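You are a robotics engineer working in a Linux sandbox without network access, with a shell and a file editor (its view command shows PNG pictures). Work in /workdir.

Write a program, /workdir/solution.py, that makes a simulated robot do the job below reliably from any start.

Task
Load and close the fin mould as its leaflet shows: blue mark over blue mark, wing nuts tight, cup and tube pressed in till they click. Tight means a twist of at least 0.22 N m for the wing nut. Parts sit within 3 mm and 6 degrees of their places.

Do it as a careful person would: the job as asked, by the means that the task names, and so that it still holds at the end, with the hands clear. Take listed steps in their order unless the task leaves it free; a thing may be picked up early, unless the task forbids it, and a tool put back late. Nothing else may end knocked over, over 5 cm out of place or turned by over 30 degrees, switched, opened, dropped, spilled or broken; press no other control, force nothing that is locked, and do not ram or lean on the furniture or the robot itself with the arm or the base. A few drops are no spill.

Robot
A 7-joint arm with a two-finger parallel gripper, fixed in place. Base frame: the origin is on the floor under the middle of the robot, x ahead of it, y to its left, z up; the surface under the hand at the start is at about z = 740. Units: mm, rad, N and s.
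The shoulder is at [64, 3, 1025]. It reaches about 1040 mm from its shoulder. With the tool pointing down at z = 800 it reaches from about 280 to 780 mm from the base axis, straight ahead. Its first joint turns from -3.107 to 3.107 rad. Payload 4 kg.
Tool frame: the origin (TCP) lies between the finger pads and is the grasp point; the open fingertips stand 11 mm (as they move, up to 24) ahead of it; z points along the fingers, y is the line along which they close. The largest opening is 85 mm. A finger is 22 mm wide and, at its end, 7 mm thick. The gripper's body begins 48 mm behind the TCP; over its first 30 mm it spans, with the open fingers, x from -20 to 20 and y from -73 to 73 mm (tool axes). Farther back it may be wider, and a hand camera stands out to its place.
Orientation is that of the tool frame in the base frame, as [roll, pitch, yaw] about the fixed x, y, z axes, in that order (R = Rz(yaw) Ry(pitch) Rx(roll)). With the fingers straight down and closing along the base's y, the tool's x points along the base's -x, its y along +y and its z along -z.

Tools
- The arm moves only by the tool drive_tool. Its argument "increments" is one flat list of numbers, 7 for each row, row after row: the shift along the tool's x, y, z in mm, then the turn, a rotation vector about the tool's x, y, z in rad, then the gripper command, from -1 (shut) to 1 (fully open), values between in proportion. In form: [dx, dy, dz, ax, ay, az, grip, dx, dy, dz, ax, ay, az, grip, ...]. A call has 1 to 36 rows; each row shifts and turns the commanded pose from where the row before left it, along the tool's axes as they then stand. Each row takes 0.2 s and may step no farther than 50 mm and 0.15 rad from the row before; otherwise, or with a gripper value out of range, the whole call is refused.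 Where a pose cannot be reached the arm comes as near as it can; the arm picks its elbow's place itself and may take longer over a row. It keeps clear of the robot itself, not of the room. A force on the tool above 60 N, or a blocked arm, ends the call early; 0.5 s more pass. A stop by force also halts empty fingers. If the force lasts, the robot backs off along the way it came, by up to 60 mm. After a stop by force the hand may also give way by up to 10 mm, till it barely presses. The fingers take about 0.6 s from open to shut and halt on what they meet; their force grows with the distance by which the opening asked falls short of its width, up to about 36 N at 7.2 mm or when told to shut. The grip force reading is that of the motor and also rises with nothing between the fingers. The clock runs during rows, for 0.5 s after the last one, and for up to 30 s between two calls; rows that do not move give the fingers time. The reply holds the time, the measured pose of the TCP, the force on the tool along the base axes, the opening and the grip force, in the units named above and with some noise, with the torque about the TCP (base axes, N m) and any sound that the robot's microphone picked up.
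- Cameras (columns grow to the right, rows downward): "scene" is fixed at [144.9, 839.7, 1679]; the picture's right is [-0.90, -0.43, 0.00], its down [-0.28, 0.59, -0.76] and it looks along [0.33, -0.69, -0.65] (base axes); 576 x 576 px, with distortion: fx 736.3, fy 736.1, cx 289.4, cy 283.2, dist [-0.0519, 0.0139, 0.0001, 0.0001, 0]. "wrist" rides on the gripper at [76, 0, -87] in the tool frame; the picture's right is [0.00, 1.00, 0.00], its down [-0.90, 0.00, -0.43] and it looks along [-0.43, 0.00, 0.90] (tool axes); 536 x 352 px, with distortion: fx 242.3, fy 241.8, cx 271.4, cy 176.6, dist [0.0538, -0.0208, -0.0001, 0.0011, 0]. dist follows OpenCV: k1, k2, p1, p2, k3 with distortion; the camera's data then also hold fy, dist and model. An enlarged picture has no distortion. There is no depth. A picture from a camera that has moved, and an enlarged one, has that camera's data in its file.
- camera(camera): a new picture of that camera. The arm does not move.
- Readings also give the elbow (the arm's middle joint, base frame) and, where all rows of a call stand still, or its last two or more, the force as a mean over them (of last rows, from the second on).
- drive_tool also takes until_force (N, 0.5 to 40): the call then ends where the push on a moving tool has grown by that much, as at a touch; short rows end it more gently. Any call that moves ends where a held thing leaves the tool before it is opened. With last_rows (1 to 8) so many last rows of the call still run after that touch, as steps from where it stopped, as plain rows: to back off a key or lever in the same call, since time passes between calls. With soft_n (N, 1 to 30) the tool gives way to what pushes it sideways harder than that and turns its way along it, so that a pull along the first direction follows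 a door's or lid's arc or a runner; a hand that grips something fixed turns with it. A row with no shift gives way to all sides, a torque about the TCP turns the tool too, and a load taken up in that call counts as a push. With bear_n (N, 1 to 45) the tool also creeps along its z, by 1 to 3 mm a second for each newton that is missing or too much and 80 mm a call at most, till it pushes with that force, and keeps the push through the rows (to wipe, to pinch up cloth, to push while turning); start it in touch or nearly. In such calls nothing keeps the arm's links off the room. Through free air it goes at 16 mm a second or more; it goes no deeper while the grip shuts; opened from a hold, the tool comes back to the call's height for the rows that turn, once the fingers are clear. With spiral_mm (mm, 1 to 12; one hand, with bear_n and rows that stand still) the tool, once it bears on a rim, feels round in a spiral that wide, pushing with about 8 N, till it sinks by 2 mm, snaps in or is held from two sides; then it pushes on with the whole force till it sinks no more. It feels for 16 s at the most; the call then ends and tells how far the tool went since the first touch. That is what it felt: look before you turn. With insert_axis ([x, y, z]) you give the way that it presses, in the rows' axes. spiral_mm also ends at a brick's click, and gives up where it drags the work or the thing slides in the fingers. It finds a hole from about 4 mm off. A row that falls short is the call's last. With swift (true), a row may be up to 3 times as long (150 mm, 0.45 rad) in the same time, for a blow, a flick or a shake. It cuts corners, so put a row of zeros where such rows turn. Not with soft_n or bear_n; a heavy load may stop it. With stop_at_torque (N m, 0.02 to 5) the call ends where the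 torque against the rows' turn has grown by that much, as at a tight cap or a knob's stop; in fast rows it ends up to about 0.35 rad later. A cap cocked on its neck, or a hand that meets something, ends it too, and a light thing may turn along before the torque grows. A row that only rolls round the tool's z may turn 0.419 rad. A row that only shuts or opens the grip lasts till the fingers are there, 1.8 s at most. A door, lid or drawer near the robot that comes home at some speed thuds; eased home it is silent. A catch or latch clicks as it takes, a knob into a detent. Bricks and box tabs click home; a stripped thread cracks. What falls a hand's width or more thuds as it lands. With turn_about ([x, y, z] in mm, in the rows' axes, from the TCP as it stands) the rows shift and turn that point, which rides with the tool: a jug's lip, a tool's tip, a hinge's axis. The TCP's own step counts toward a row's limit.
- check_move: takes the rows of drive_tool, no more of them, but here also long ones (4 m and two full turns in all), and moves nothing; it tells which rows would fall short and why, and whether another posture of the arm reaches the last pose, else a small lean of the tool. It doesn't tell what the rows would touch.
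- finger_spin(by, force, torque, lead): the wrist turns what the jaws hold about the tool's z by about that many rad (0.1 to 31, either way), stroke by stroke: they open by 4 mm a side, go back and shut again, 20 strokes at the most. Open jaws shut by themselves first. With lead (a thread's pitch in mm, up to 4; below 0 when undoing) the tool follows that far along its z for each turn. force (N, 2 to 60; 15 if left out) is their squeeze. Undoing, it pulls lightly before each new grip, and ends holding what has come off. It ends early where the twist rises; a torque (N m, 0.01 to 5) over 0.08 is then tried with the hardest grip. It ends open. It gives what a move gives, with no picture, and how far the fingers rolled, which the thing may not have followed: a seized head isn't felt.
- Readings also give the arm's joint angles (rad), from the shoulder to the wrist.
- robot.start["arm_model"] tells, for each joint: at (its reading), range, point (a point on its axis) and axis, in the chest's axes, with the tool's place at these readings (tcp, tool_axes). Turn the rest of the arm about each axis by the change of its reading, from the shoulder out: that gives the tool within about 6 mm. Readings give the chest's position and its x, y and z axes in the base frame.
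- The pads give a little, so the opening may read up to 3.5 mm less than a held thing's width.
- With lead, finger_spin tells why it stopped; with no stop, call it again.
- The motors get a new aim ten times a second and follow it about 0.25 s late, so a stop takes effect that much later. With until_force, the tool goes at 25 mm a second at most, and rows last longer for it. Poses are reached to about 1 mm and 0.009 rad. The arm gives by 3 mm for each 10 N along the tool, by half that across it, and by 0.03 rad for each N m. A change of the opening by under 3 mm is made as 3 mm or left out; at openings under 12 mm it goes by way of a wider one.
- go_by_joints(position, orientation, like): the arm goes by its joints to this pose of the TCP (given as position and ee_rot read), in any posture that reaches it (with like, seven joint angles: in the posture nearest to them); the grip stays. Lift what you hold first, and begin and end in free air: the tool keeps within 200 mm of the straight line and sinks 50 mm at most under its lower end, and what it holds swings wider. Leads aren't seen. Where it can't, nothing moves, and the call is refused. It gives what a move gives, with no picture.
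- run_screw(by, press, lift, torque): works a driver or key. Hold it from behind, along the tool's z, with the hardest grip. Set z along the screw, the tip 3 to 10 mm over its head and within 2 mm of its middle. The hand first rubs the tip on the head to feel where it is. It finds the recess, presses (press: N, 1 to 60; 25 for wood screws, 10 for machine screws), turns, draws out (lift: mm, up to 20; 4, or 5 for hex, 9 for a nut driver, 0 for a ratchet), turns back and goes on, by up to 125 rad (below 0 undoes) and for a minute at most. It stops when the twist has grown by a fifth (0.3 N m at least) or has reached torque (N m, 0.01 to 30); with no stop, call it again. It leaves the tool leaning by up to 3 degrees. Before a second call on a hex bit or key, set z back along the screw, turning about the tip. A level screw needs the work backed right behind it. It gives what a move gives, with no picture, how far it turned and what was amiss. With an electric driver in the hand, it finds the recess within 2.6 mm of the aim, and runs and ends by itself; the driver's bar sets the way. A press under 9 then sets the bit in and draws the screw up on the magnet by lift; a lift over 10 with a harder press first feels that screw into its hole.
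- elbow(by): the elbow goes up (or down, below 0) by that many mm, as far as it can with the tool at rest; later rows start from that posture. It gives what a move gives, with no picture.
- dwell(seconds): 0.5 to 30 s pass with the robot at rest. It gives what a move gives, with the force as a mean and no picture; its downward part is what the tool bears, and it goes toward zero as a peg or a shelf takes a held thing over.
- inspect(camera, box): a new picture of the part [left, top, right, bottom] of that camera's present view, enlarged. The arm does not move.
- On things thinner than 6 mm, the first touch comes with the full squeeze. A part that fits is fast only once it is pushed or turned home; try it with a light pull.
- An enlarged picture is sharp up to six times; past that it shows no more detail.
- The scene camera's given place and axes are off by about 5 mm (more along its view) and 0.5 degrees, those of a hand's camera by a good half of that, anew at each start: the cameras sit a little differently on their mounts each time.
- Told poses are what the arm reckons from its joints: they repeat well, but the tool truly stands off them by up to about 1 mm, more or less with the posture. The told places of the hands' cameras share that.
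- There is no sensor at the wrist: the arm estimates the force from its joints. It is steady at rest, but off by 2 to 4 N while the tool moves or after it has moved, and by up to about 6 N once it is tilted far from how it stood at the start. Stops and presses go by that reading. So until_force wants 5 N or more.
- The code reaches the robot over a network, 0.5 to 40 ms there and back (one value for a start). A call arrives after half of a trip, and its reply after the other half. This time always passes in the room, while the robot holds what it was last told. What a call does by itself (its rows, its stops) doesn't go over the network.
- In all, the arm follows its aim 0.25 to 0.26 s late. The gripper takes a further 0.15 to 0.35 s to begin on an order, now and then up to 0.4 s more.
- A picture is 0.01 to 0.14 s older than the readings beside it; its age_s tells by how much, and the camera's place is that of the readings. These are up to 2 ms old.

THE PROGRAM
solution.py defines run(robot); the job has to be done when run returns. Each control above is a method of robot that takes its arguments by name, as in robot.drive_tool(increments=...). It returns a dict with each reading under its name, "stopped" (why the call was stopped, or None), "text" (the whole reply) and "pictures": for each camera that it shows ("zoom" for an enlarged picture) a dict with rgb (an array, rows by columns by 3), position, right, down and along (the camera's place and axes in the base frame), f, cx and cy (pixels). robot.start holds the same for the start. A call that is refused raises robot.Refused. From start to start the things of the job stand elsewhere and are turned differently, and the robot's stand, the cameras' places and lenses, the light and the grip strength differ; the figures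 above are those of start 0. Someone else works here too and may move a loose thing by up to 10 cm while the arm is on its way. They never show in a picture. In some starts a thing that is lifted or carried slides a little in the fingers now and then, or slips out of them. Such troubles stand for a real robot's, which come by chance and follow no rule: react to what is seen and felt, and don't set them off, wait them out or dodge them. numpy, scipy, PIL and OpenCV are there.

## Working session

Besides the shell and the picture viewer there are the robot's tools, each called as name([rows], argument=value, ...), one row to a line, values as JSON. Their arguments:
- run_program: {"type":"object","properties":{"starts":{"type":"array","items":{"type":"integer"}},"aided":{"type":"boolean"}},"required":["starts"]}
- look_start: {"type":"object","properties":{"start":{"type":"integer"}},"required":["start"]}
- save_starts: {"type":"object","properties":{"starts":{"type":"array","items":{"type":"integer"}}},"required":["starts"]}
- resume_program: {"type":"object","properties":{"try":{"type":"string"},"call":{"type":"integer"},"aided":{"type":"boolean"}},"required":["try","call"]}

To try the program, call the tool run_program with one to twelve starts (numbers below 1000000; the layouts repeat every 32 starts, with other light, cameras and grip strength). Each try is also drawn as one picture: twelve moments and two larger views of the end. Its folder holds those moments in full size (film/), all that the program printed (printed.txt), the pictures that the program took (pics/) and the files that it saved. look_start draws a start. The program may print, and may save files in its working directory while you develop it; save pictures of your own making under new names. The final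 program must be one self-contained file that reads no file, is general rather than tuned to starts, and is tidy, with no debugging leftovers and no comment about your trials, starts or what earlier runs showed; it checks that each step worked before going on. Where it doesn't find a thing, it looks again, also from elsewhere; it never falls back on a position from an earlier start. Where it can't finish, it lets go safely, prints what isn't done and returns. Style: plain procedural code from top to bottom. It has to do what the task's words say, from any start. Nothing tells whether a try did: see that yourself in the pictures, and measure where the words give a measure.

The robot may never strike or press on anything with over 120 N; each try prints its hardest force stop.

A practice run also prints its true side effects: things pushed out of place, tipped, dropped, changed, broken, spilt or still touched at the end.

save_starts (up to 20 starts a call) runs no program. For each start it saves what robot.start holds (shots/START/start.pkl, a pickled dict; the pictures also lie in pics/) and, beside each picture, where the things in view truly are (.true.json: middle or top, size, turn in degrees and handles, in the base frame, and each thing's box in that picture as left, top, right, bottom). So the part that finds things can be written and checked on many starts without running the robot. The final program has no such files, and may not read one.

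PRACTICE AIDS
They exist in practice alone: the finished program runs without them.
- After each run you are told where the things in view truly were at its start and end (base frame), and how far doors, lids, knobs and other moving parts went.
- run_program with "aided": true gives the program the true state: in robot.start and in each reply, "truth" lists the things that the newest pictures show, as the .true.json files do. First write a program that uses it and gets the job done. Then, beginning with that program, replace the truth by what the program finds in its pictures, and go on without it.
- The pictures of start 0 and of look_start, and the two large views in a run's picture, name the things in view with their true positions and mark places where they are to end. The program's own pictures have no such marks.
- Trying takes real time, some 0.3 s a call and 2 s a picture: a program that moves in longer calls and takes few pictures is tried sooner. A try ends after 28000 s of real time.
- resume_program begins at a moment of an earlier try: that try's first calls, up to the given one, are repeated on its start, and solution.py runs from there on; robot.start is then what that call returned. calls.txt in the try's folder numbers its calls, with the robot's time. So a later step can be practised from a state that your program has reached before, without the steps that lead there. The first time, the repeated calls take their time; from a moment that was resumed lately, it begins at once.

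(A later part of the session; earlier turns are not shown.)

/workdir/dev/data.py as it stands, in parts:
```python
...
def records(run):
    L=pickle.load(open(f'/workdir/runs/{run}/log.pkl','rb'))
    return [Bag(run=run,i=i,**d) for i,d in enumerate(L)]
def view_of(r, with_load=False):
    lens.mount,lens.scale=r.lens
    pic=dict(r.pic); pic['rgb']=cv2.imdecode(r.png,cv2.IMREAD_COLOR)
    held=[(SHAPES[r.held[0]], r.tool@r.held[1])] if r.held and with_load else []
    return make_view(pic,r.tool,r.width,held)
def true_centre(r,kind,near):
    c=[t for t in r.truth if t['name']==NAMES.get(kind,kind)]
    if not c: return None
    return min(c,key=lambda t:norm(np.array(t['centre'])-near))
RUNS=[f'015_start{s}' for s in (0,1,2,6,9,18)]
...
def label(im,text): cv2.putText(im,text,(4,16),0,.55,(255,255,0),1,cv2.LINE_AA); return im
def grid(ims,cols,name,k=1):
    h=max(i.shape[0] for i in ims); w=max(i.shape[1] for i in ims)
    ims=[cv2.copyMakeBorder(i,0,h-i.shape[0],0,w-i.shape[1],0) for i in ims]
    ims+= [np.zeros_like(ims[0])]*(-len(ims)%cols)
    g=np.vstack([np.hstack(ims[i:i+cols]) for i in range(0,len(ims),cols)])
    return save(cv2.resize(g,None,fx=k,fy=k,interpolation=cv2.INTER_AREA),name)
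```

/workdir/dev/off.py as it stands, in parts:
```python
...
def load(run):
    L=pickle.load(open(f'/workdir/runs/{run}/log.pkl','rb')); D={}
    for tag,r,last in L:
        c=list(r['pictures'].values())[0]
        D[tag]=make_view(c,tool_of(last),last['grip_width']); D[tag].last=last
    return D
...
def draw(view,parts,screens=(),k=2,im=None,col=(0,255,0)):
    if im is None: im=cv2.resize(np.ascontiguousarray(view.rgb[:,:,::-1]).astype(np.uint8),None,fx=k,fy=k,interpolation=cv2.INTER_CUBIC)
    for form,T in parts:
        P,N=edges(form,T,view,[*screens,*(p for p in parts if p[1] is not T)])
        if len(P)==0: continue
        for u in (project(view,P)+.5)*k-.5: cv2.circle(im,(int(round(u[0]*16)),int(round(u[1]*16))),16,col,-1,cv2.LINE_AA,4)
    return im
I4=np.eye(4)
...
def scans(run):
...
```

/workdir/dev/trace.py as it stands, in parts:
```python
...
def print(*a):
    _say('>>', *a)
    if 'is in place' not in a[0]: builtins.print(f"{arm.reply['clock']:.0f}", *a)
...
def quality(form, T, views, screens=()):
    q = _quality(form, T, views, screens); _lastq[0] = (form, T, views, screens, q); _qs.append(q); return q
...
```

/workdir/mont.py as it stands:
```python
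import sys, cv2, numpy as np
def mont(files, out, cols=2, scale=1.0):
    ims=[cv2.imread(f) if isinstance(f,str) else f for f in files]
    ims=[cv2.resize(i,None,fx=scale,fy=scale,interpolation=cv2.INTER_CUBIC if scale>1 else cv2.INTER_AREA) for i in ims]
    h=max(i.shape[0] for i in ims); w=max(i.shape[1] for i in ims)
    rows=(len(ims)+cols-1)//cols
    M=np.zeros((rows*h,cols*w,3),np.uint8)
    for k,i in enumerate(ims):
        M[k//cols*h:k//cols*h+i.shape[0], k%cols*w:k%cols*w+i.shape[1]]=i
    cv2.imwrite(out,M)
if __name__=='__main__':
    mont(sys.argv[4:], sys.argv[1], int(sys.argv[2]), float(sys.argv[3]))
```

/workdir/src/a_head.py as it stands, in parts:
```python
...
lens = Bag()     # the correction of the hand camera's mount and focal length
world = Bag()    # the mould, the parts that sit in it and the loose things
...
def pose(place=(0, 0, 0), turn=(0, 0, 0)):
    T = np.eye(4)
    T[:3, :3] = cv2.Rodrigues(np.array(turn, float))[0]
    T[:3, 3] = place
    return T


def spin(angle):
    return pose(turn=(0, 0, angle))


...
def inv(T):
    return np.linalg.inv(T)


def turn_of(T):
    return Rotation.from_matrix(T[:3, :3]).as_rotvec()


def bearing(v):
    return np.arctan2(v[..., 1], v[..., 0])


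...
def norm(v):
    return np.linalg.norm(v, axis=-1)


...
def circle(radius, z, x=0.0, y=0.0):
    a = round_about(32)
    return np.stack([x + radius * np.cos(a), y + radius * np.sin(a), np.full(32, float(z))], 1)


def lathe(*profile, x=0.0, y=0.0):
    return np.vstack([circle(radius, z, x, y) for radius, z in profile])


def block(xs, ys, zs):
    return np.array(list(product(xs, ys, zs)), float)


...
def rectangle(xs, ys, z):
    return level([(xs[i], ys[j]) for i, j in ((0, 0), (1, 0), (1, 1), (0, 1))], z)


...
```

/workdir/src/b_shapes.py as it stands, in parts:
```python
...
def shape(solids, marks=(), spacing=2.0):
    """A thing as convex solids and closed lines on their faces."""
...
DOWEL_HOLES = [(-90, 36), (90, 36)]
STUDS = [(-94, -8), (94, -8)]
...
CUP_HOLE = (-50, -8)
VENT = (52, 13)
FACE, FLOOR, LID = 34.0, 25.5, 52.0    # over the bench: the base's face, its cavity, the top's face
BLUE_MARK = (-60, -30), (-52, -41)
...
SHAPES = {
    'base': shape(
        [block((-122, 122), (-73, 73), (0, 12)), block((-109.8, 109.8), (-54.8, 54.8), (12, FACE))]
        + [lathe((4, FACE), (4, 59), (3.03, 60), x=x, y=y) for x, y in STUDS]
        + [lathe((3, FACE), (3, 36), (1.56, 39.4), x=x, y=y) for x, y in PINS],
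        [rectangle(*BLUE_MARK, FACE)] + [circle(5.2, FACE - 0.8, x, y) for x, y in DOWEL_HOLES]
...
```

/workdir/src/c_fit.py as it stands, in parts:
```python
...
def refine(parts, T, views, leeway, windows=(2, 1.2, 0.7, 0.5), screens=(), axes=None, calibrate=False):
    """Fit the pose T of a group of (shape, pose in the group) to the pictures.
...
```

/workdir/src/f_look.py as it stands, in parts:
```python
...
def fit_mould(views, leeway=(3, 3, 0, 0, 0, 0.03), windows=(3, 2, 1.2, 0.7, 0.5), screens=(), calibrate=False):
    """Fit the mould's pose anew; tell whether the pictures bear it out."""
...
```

View /workdir/v/b.png

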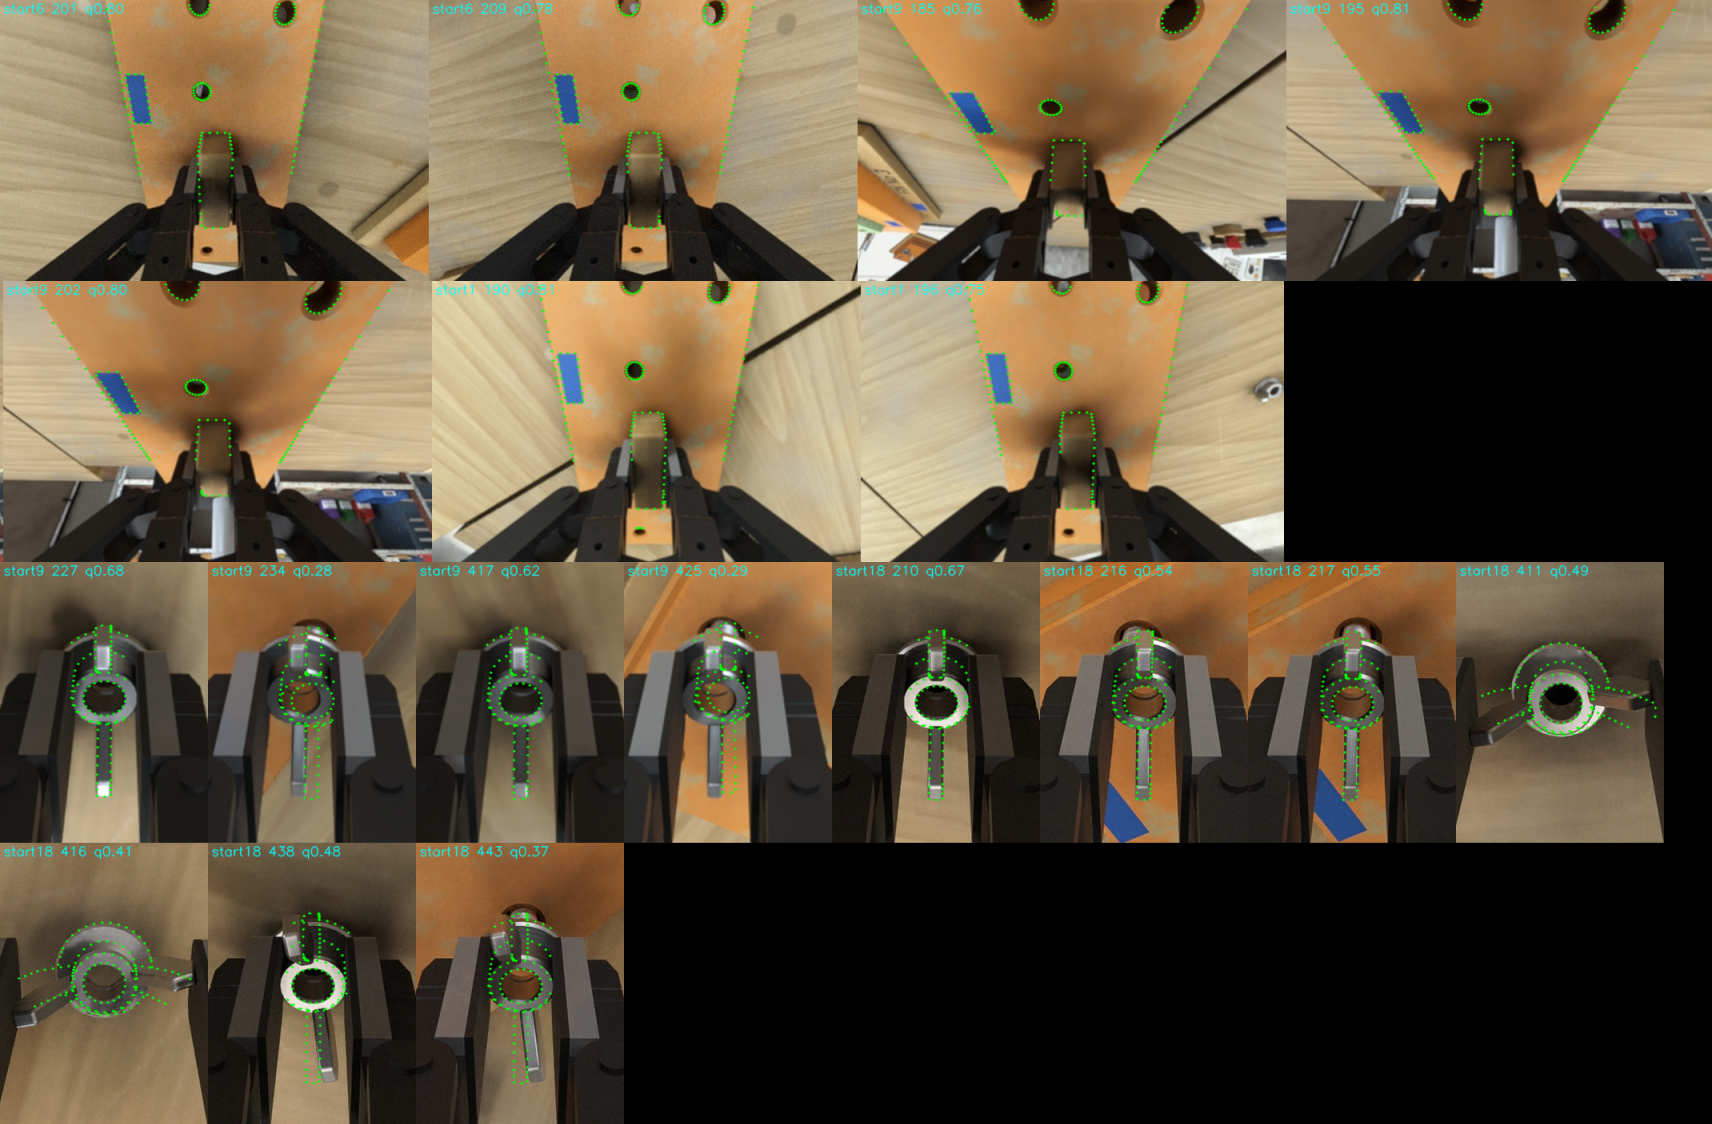

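```bash
cd /workdir && cat > dev/t24.py <<'EOF'
exec(open('/workdir/dev/data.py').read())
for run in RUNS:
    R=[r for r in records(run) if r.tag!='scene']
    N=[]
    for r in R:
        T=np.eye(4); T[:3]=np.stack([r.pic[k] for k in ('right','down','along','position')],1)
        N.append(inv(r.tool)@T)
    N=np.array(N); M=np.median(N,0)
    d=np.array([(n@inv(M))[:3,3] for n in N]); a=np.array([np.degrees(norm(turn_of(n@inv(M)))) for n in N])
    print(run,'median|d|',np.median(norm(d)).round(2),'p90',np.percentile(norm(d),90).round(2),'max',norm(d).max().round(2),'ang',a.max().round(2), list(R[0].pic.keys()))
    print('   ',[(round(r.clock),r.tag.split('/')[-1][:6],x.round(1).tolist()) for r,x in zip(R,d) if norm(x)>1.5][:8])
EOF
python3 dev/t24.py
```

```text
015_start0 median|d| 0.65 p90 1.31 max 1.83 ang 0.2 ['position', 'right', 'down', 'along', 'f', 'cx', 'cy', 'age_s']
    [(633, 'take', [0.6, -1.4, 0.5]), (653, 'measur', [-0.0, -1.6, 0.2]), (656, 'measur', [-0.2, -1.7, -0.0]), (656, 'check_', [-0.3, -1.8, -0.1])]
015_start1 median|d| 0.79 p90 1.16 max 1.42 ang 0.13 ['position', 'right', 'down', 'along', 'f', 'cx', 'cy', 'age_s']
    []
015_start2 median|d| 0.46 p90 1.1 max 1.5 ang 0.11 ['position', 'right', 'down', 'along', 'f', 'cx', 'cy', 'age_s']
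    [(37, 'calibr', [-1.5, 0.1, 0.1])]
015_start6 median|d| 0.88 p90 1.57 max 1.75 ang 0.19 ['position', 'right', 'down', 'along', 'f', 'cx', 'cy', 'age_s']
    [(45, 'calibr', [-0.7, -1.4, -0.1]), (45, 'calibr', [-0.7, -1.4, -0.1]), (166, 'measur', [-1.1, -1.4, -0.1]), (209, 'measur', [-1.5, -0.7, -0.1]), (289, 'measur', [-1.5, 0.1, -0.1]), (289, 'check_', [-1.6, 0.2, -0.2]), (442, 'find_i', [-1.5, 0.4, 0.1]), (523, 'measur', [-1.5, 0.1, 0.1])]
015_start9 median|d| 1.03 p90 1.79 max 2.06 ang 0.19 ['position', 'right', 'down', 'along', 'f', 'cx', 'cy', 'age_s']
    [(30, 'calibr', [1.2, -1.0, 0.1]), (30, 'calibr', [1.2, -0.9, 0.1]), (40, 'calibr', [1.6, 1.3, 0.0]), (40, 'calibr', [1.6, 1.3, 0.0]), (49, 'take', [1.5, 0.9, 0.2]), (57, 'measur', [1.8, 1.1, -0.0]), (62, 'measur', [0.8, 1.4, -0.1]), (62, 'check_', [0.9, 1.4, -0.1])]
015_start18 median|d| 0.59 p90 1.28 max 1.82 ang 0.14 ['position', 'right', 'down', 'along', 'f', 'cx', 'cy', 'age_s']
    [(37, 'calibr', [1.0, 1.5, 0.5]), (37, 'calibr', [1.0, 1.5, 0.5]), (46, 'calibr', [-1.0, 1.3, -0.3]), (46, 'calibr', [-1.0, 1.3, -0.3]), (61, 'measur', [-1.1, 1.2, 0.1]), (216, 'measur', [0.6, 1.4, -0.2]), (216, 'check_', [0.6, 1.4, -0.2])]
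```

```bash
cd /workdir && cat > dev/t24.py <<'EOF'
exec(open('/workdir/dev/data.py').read())
for run in RUNS:
    R=[r for r in records(run) if r.tag!='scene']
    A=[];b=[];rot=[]
    for r in R:
        A.append(np.hstack([r.tool[:3,:3],np.eye(3)])); b.append(np.array(r.pic['position'])-r.tool[:3,3])
        C=np.stack([r.pic[k] for k in ('right','down','along')],1); rot.append(r.tool[:3,:3].T@C)
    A=np.vstack(A); b=np.concatenate(b)
    x=np.linalg.lstsq(np.vstack([A,[0,0,0,0,0,.01]]),np.r_[b,0],rcond=None)[0]; res=(A@x-b).reshape(-1,3)
    M=Rotation.from_matrix(rot).mean(); dev=np.degrees((Rotation.from_matrix(rot)*M.inv()).as_rotvec())
    print(run,x.round(2),'res',res.std(0).round(2),abs(res).max(0).round(2),'rot sd',dev.std(0).round(3))
    if run.endswith('9'):
        for r,e,d in list(zip(R,res,dev))[::6]: print('  ',r.clock,r.tool[:3,3].round(),np.degrees(bearing(r.tool[:3,0])).round(),e.round(2),d.round(2))
EOF
python3 dev/t24.py
```

```text
015_start0 [ 76.28   0.   -86.68  -0.26  -0.87   0.22] res [0.16 0.15 0.18] [0.47 0.39 0.5 ] rot sd [0.072 0.079 0.045]
015_start1 [ 76.35  -0.03 -86.89   0.     0.81   0.07] res [0.19 0.17 0.14] [0.47 0.39 0.35] rot sd [0.039 0.042 0.041]
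015_start2 [ 76.33   0.02 -86.65   0.45   0.64   0.27] res [0.15 0.16 0.19] [0.37 0.35 0.66] rot sd [0.044 0.041 0.031]
015_start6 [ 76.36   0.   -86.7    0.86  -0.58   0.18] res [0.17 0.19 0.14] [0.5  0.6  0.39] rot sd [0.047 0.043 0.04 ]
015_start9 [ 76.33   0.03 -86.83  -1.15  -0.33   0.14] res [0.17 0.17 0.16] [0.46 0.37 0.48] rot sd [0.073 0.065 0.033]
   30.1 [674.  53. 843.] 131.0 [ 0.03  0.25 -0.05] [-0.03  0.11 -0.03]
   39.5 [533.  47. 845.] -121.0 [ 0.16 -0.17 -0.08] [-0.08  0.06  0.03]
   72.5 [706.   4. 865.] -60.0 [0.19 0.08 0.12] [-0.09 -0.04  0.03]
   99.2 [536.   7. 865.] -15.0 [-0.19 -0.14  0.23] [-0.   -0.12  0.07]
   121.9 [665.  56. 849.] 45.0 [ 0.29  0.13 -0.18] [ 0.05  0.07 -0.03]
   143.2 [660.  83. 850.] 60.0 [-0.21 -0.11  0.23] [ 0.11  0.03 -0.01]
   161.7 [625.  54. 822.] 2.0 [ 0.27  0.22 -0.21] [ 0.02 -0.02 -0.02]
   192.7 [601. 178. 878.] 5.0 [-0.2   0.04 -0.03] [ 0.04 -0.06  0.01]
   226.9 [ 511. -349.  769.] -82.0 [-0.04 -0.01  0.1 ] [-0.16  0.04  0.01]
   404.2 [718.  64. 886.] 0.0 [-0.27  0.07 -0.12] [ 0.02 -0.1  -0.03]
   445.5 [515.  35. 887.] -75.0 [ 0.08 -0.21 -0.12] [-0.13 -0.04  0.03]
   651.5 [ 666. -110.  853.] 30.0 [-0.02  0.06  0.03] [ 0.01 -0.05  0.04]
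   707.2 [649.  62. 839.] 18.0 [-0.22 -0.35 -0.03] [-0.01 -0.06 -0.06]
   749.3 [661.  80. 898.] 60.0 [-0.24 -0.08 -0.17] [ 0.11 -0.04 -0.01]
   779.0 [555.  56. 908.] 75.0 [ 0.04 -0.06 -0.05] [0.1  0.02 0.03]
015_start18 [ 76.34  -0.03 -86.79   0.09   0.9    0.14] res [0.18 0.17 0.17] [0.77 0.38 0.38] rot sd [0.044 0.05  0.036]
```

```bash
cd /workdir && cat > dev/t25.py <<'EOF'
exec(open('/workdir/dev/data.py').read())
for run in RUNS:
    R=records(run); S=pickle.load(open(f'/workdir/runs/{run}/scans.pkl','rb'))[0][0]
    told=lambda r: np.vstack([np.stack([r.pic[k] for k in ('right','down','along','position')],1),[0,0,0,1]])
    N=inv(R[0].tool)@told(R[0])
    for mode in 'abc':
        def fix(v,tool):
            if mode=='b': v.told=tool@N
            if mode=='c': v.told=v.told.copy(); v.told[:3,3]=(tool@N)[:3,3]
            return v
        V=[fix(view_of(r),r.tool) for r in R if 'calibrate' in r.tag][:8]
        V+=[fix(v,v.screens[0][1]) for v in scans(run)[0]]
        lens.mount,lens.scale=np.eye(4),1.; world.done=[]; world.mould=R[0].mould
        fit_mould(V,(5,5,0,0,0,.05),(8,6,4,3,2),calibrate=True); fit_mould(V,windows=(1.5,1,.7),calibrate=True)
        q=quality(SHAPES['base'],world.mould,V); M0=world.mould; L=lens.mount,lens.scale; P=[]
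        for r in R:
            if ('check_mould' in r.tag or 'find_in_seat' in r.tag) and len(r.done)<5 and r.pic['f']<1000:
                v=fix(view_of(r,True),r.tool); lens.mount,lens.scale=L; world.mould=M0; world.done=[Bag(kind=k,seat=s) for k,s in r.done]
                if fit_mould([v]): P.append([*(world.mould[:2,3]-M0[:2,3]),np.degrees(turn_of(world.mould@inv(M0))[2])])
        P=np.array(P)
        print(run,mode,f'q{q:.3f}',L[0][:3,3].round(1),np.degrees(turn_of(L[0])).round(2),round(L[1],4),len(P),'mean',P.mean(0).round(2),'sd',P.std(0).round(2))
EOF
python3 dev/t25.py
```

```text
015_start0 a q0.793 [-1.3 -2.6  3.5] [-0.27  0.07  0.42] 0.9959 12 mean [-0.06 -0.03 -0.11] sd [0.29 0.19 0.13]
015_start0 b q0.788 [-0.6 -2.7  3.3] [-0.18  0.03  0.42] 0.9961 12 mean [-0.05  0.04 -0.12] sd [0.36 0.27 0.13]
015_start0 c q0.789 [-0.4 -3.1  3.2] [-0.28  0.01  0.41] 0.9962 12 mean [-0.09  0.12 -0.08] sd [0.44 0.19 0.1 ]
015_start1 a q0.786 [-0.4  1.8  0.8] [-0.03  0.02  0.21] 1.001 12 mean [ 0.21 -0.   -0.09] sd [0.2  0.37 0.28]
015_start1 b q0.785 [-1.   2.3  0.8] [-0.07  0.    0.1 ] 1.0011 12 mean [ 0.14 -0.04 -0.06] sd [0.25 0.32 0.29]
015_start1 c q0.786 [-1.2  2.1  0.9] [-0.1   0.04  0.17] 1.0006 12 mean [ 0.24  0.05 -0.1 ] sd [0.26 0.32 0.28]
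015_start2 a q0.792 [ 0.3  1.4 -1.9] [-0.08 -0.16  0.22] 0.998 11 mean [ 0.06  0.13 -0.06] sd [0.15 0.23 0.08]
015_start2 b q0.799 [-0.3  1.4 -1.3] [-0.12 -0.23  0.13] 0.9967 11 mean [-0.17  0.13 -0.04] sd [0.27 0.22 0.1 ]
015_start2 c q0.792 [-0.5  1.5 -1.5] [-0.03 -0.17  0.12] 0.9981 11 mean [-0.17  0.04 -0.05] sd [0.33 0.22 0.09]
015_start6 a q0.789 [ 0.6  2.3 -0.6] [ 0.04 -0.1   0.17] 0.9963 14 mean [ 0.11 -0.14 -0.04] sd [0.29 0.24 0.07]
015_start6 b q0.786 [ 0.3  1.5 -0.9] [ 0.08 -0.09  0.16] 0.9961 14 mean [ 0.   -0.12 -0.04] sd [0.22 0.15 0.07]
015_start6 c q0.787 [ 0.5  1.4 -0.5] [-0.02 -0.1   0.3 ] 0.9948 14 mean [-0.02 -0.1  -0.06] sd [0.24 0.22 0.09]
015_start9 a q0.796 [ 3.  -1.4 -2.7] [-0.11 -0.01 -0.15] 0.9952 12 mean [-0.03  0.02 -0.03] sd [0.27 0.18 0.09]
015_start9 b q0.798 [ 4.7 -0.9 -2.6] [-0.11 -0.18 -0.15] 0.9956 12 mean [ 0.07 -0.02 -0.02] sd [0.13 0.17 0.05]
015_start9 c q0.786 [ 4.  -1.1 -3. ] [-0.12  0.06 -0.15] 0.9982 12 mean [-0.02  0.06 -0.06] sd [0.21 0.24 0.11]
015_start18 a q0.794 [ 2.3  1.9 -0.7] [-0.22 -0.27 -0.45] 0.9933 11 mean [ 0.54  0.14 -0.02] sd [0.68 0.52 0.08]
015_start18 b q0.787 [ 1.8  2.9 -1.5] [-0.3  -0.31 -0.44] 0.9996 11 mean [ 0.23  0.03 -0.03] sd [0.69 0.5  0.07]
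015_start18 c q0.803 [ 1.5  2.7 -0.8] [-0.24 -0.21 -0.43] 0.9959 11 mean [ 0.43 -0.03 -0.01] sd [0.62 0.47 0.09]
```

```bash
cd /workdir && cat > dev/t26.py <<'EOF'
exec(open('/workdir/dev/data.py').read())
def closed(rims):
    return shape([block((-122,122),(-73,73),(0,12)), block((-109.8,109.8),(-54.8,54.8),(12,LID)), block((-23.5,29.2),(-9,9),(LID,LID+30))]
      +[lathe((4,LID),(4,59),(3.03,60),x=x,y=y) for x,y in STUDS],
      [rectangle(*BLUE_MARK,LID),circle(5.1,LID-.4,*CUP_HOLE),circle(4.1,LID-.4,*VENT)]+[circle(5.15,LID-1.1,x,y) for x,y in DOWEL_HOLES+STUDS]+rims,spacing=5)
face=rectangle((-109.8,109.8),(-54.8,54.8),LID); fl=rectangle((-122,122),(-73,73),12); foot=rectangle((-109.8,109.8),(-54.8,54.8),12)
F={'plain':closed([]),'face':closed([face]),'face+fl':closed([face,fl]),'all':closed([face,fl,foot])}
Q={k:[] for k in F}; D={k:[] for k in F}; ims=[]
for run in RUNS:
    for r in records(run):
        if ('check_mould' in r.tag or 'find_in_seat' in r.tag) and len(r.done)>5 and r.pic['f']<900:
            v=view_of(r,True); scr=[(SHAPES[k],r.mould@s) for k,s in r.done[6:]]
            tr=true_centre(r,'fin mould',r.mould[:3,3])
            if norm(r.mould[:2,3]-tr['centre'][:2])>3: continue
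            for k,f in F.items():
                T=refine([(f,I4)],r.mould,[v],(3,3,0,0,0,.03),(3,2,1.2,.7,.5),scr); Q[k].append(quality(f,T,[v],scr))
                T2=refine([(f,I4)],pose((2,-2,0))@r.mould@spin(.015),[v],(3,3,0,0,0,.03),(3,2,1.2,.7,.5),scr)
                D[k].append([norm(T[:2,3]-r.mould[:2,3]),norm(T2[:2,3]-T[:2,3]),quality(f,pose((3,3,0))@T,[v],scr),quality(f,T@pose((4,0,0)),[v],scr)])
            if len(ims)<6 and Q['plain'][-1]<.6: ims.append(label(draw(v,[(f,T)],scr,k=1),f'{run} {r.clock}'))
for k in F: print(k,len(Q[k]),np.percentile(Q[k],(0,10,50)).round(2),'shift,capture,offq,slideq p50',np.percentile(D[k],50,0).round(2),'p95',np.percentile(D[k],95,0).round(2))
grid(ims,3,'m')
EOF
python3 dev/t26.py
```

```text
plain 110 [0.31 0.53 0.66] shift,capture,offq,slideq p50 [0.51 0.04 0.14 0.4 ] p95 [1.23 2.27 0.25 0.53]
face 110 [0.37 0.6  0.7 ] shift,capture,offq,slideq p50 [0.49 0.04 0.15 0.45] p95 [1.08 2.79 0.27 0.55]
face+fl 110 [0.4  0.61 0.7 ] shift,capture,offq,slideq p50 [0.46 0.03 0.16 0.46] p95 [0.96 2.97 0.29 0.58]
all 110 [0.4 0.6 0.7] shift,capture,offq,slideq p50 [0.46 0.02 0.17 0.47] p95 [0.95 2.93 0.32 0.6 ]
```

View /workdir/v/m.png

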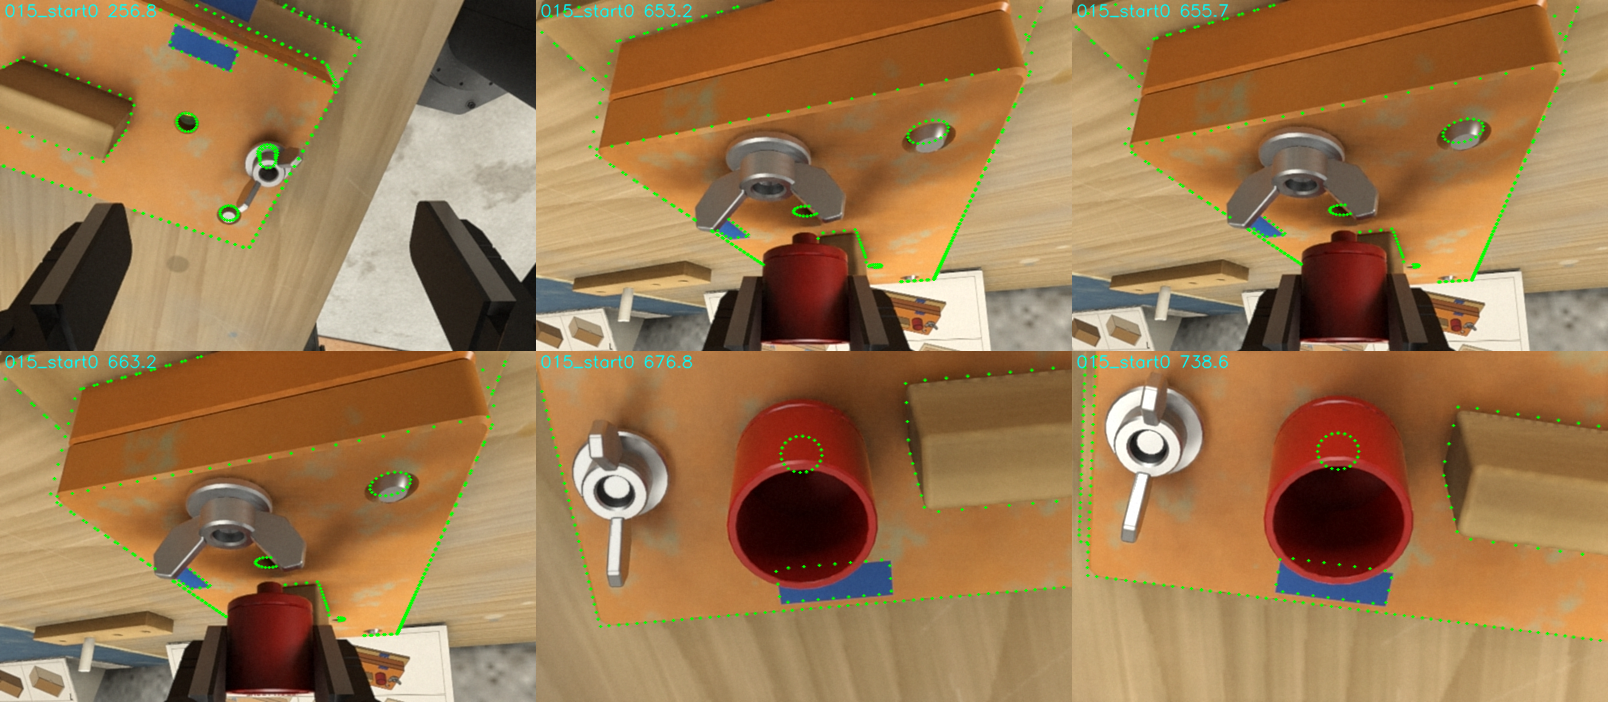

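```bash
cd /workdir && python3 - <<'EOF'
import json,glob
job=('fin mould','steel dowel','brass bush','green fin core','mould top','wing nut','red pouring cup','white vent tube','drilled block','fin mould leaflet')
for s in range(20):
    T={}
    for f in glob.glob(f'shots/{s}/pics/*.true.json'):
        d=json.load(open(f))
        for t in (d if isinstance(d,list) else d.get('things',d)): T[(t['name'],tuple(t['centre']))]=t
    o=[f"{t['name']}{[int(v) for v in t['centre']]}{[int(v) for v in t['size']]}" for t in T.values() if t['name'] not in job]
    ymin=min(t['centre'][1] for t in T.values() if t['name'] in job)
    print(s,ymin,o)
EOF
python3 mont.py v/a.png 4 0.68 shots/{0,1,2,3,5,7,8,10}/pics/000_scene.png
```

```text
0 -377.0 []
1 -306.0 []
2 -273.0 []
3 -210.0 []
4 -245.0 ['zinc anode[465, -330, 748][72, 34, 16]', 'black cleat[585, -330, 748][80, 22, 17]']
5 -293.0 ['zinc anode[465, -430, 748][72, 34, 16]']
6 -361.0 []
7 -229.0 []
8 -254.0 []
9 -369.0 []
10 -195.0 []
11 -363.0 []
12 -219.0 ['black cleat[585, -380, 748][80, 22, 17]', 'zinc anode[465, -380, 748][72, 34, 16]']
13 -167.0 []
14 -305.0 ['zinc anode[415, -380, 748][72, 34, 16]', 'black cleat[535, -380, 748][80, 22, 17]']Traceback (most recent call last):
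  File "<stdin>", line 8, in <module>
KeyError: 'size'
```

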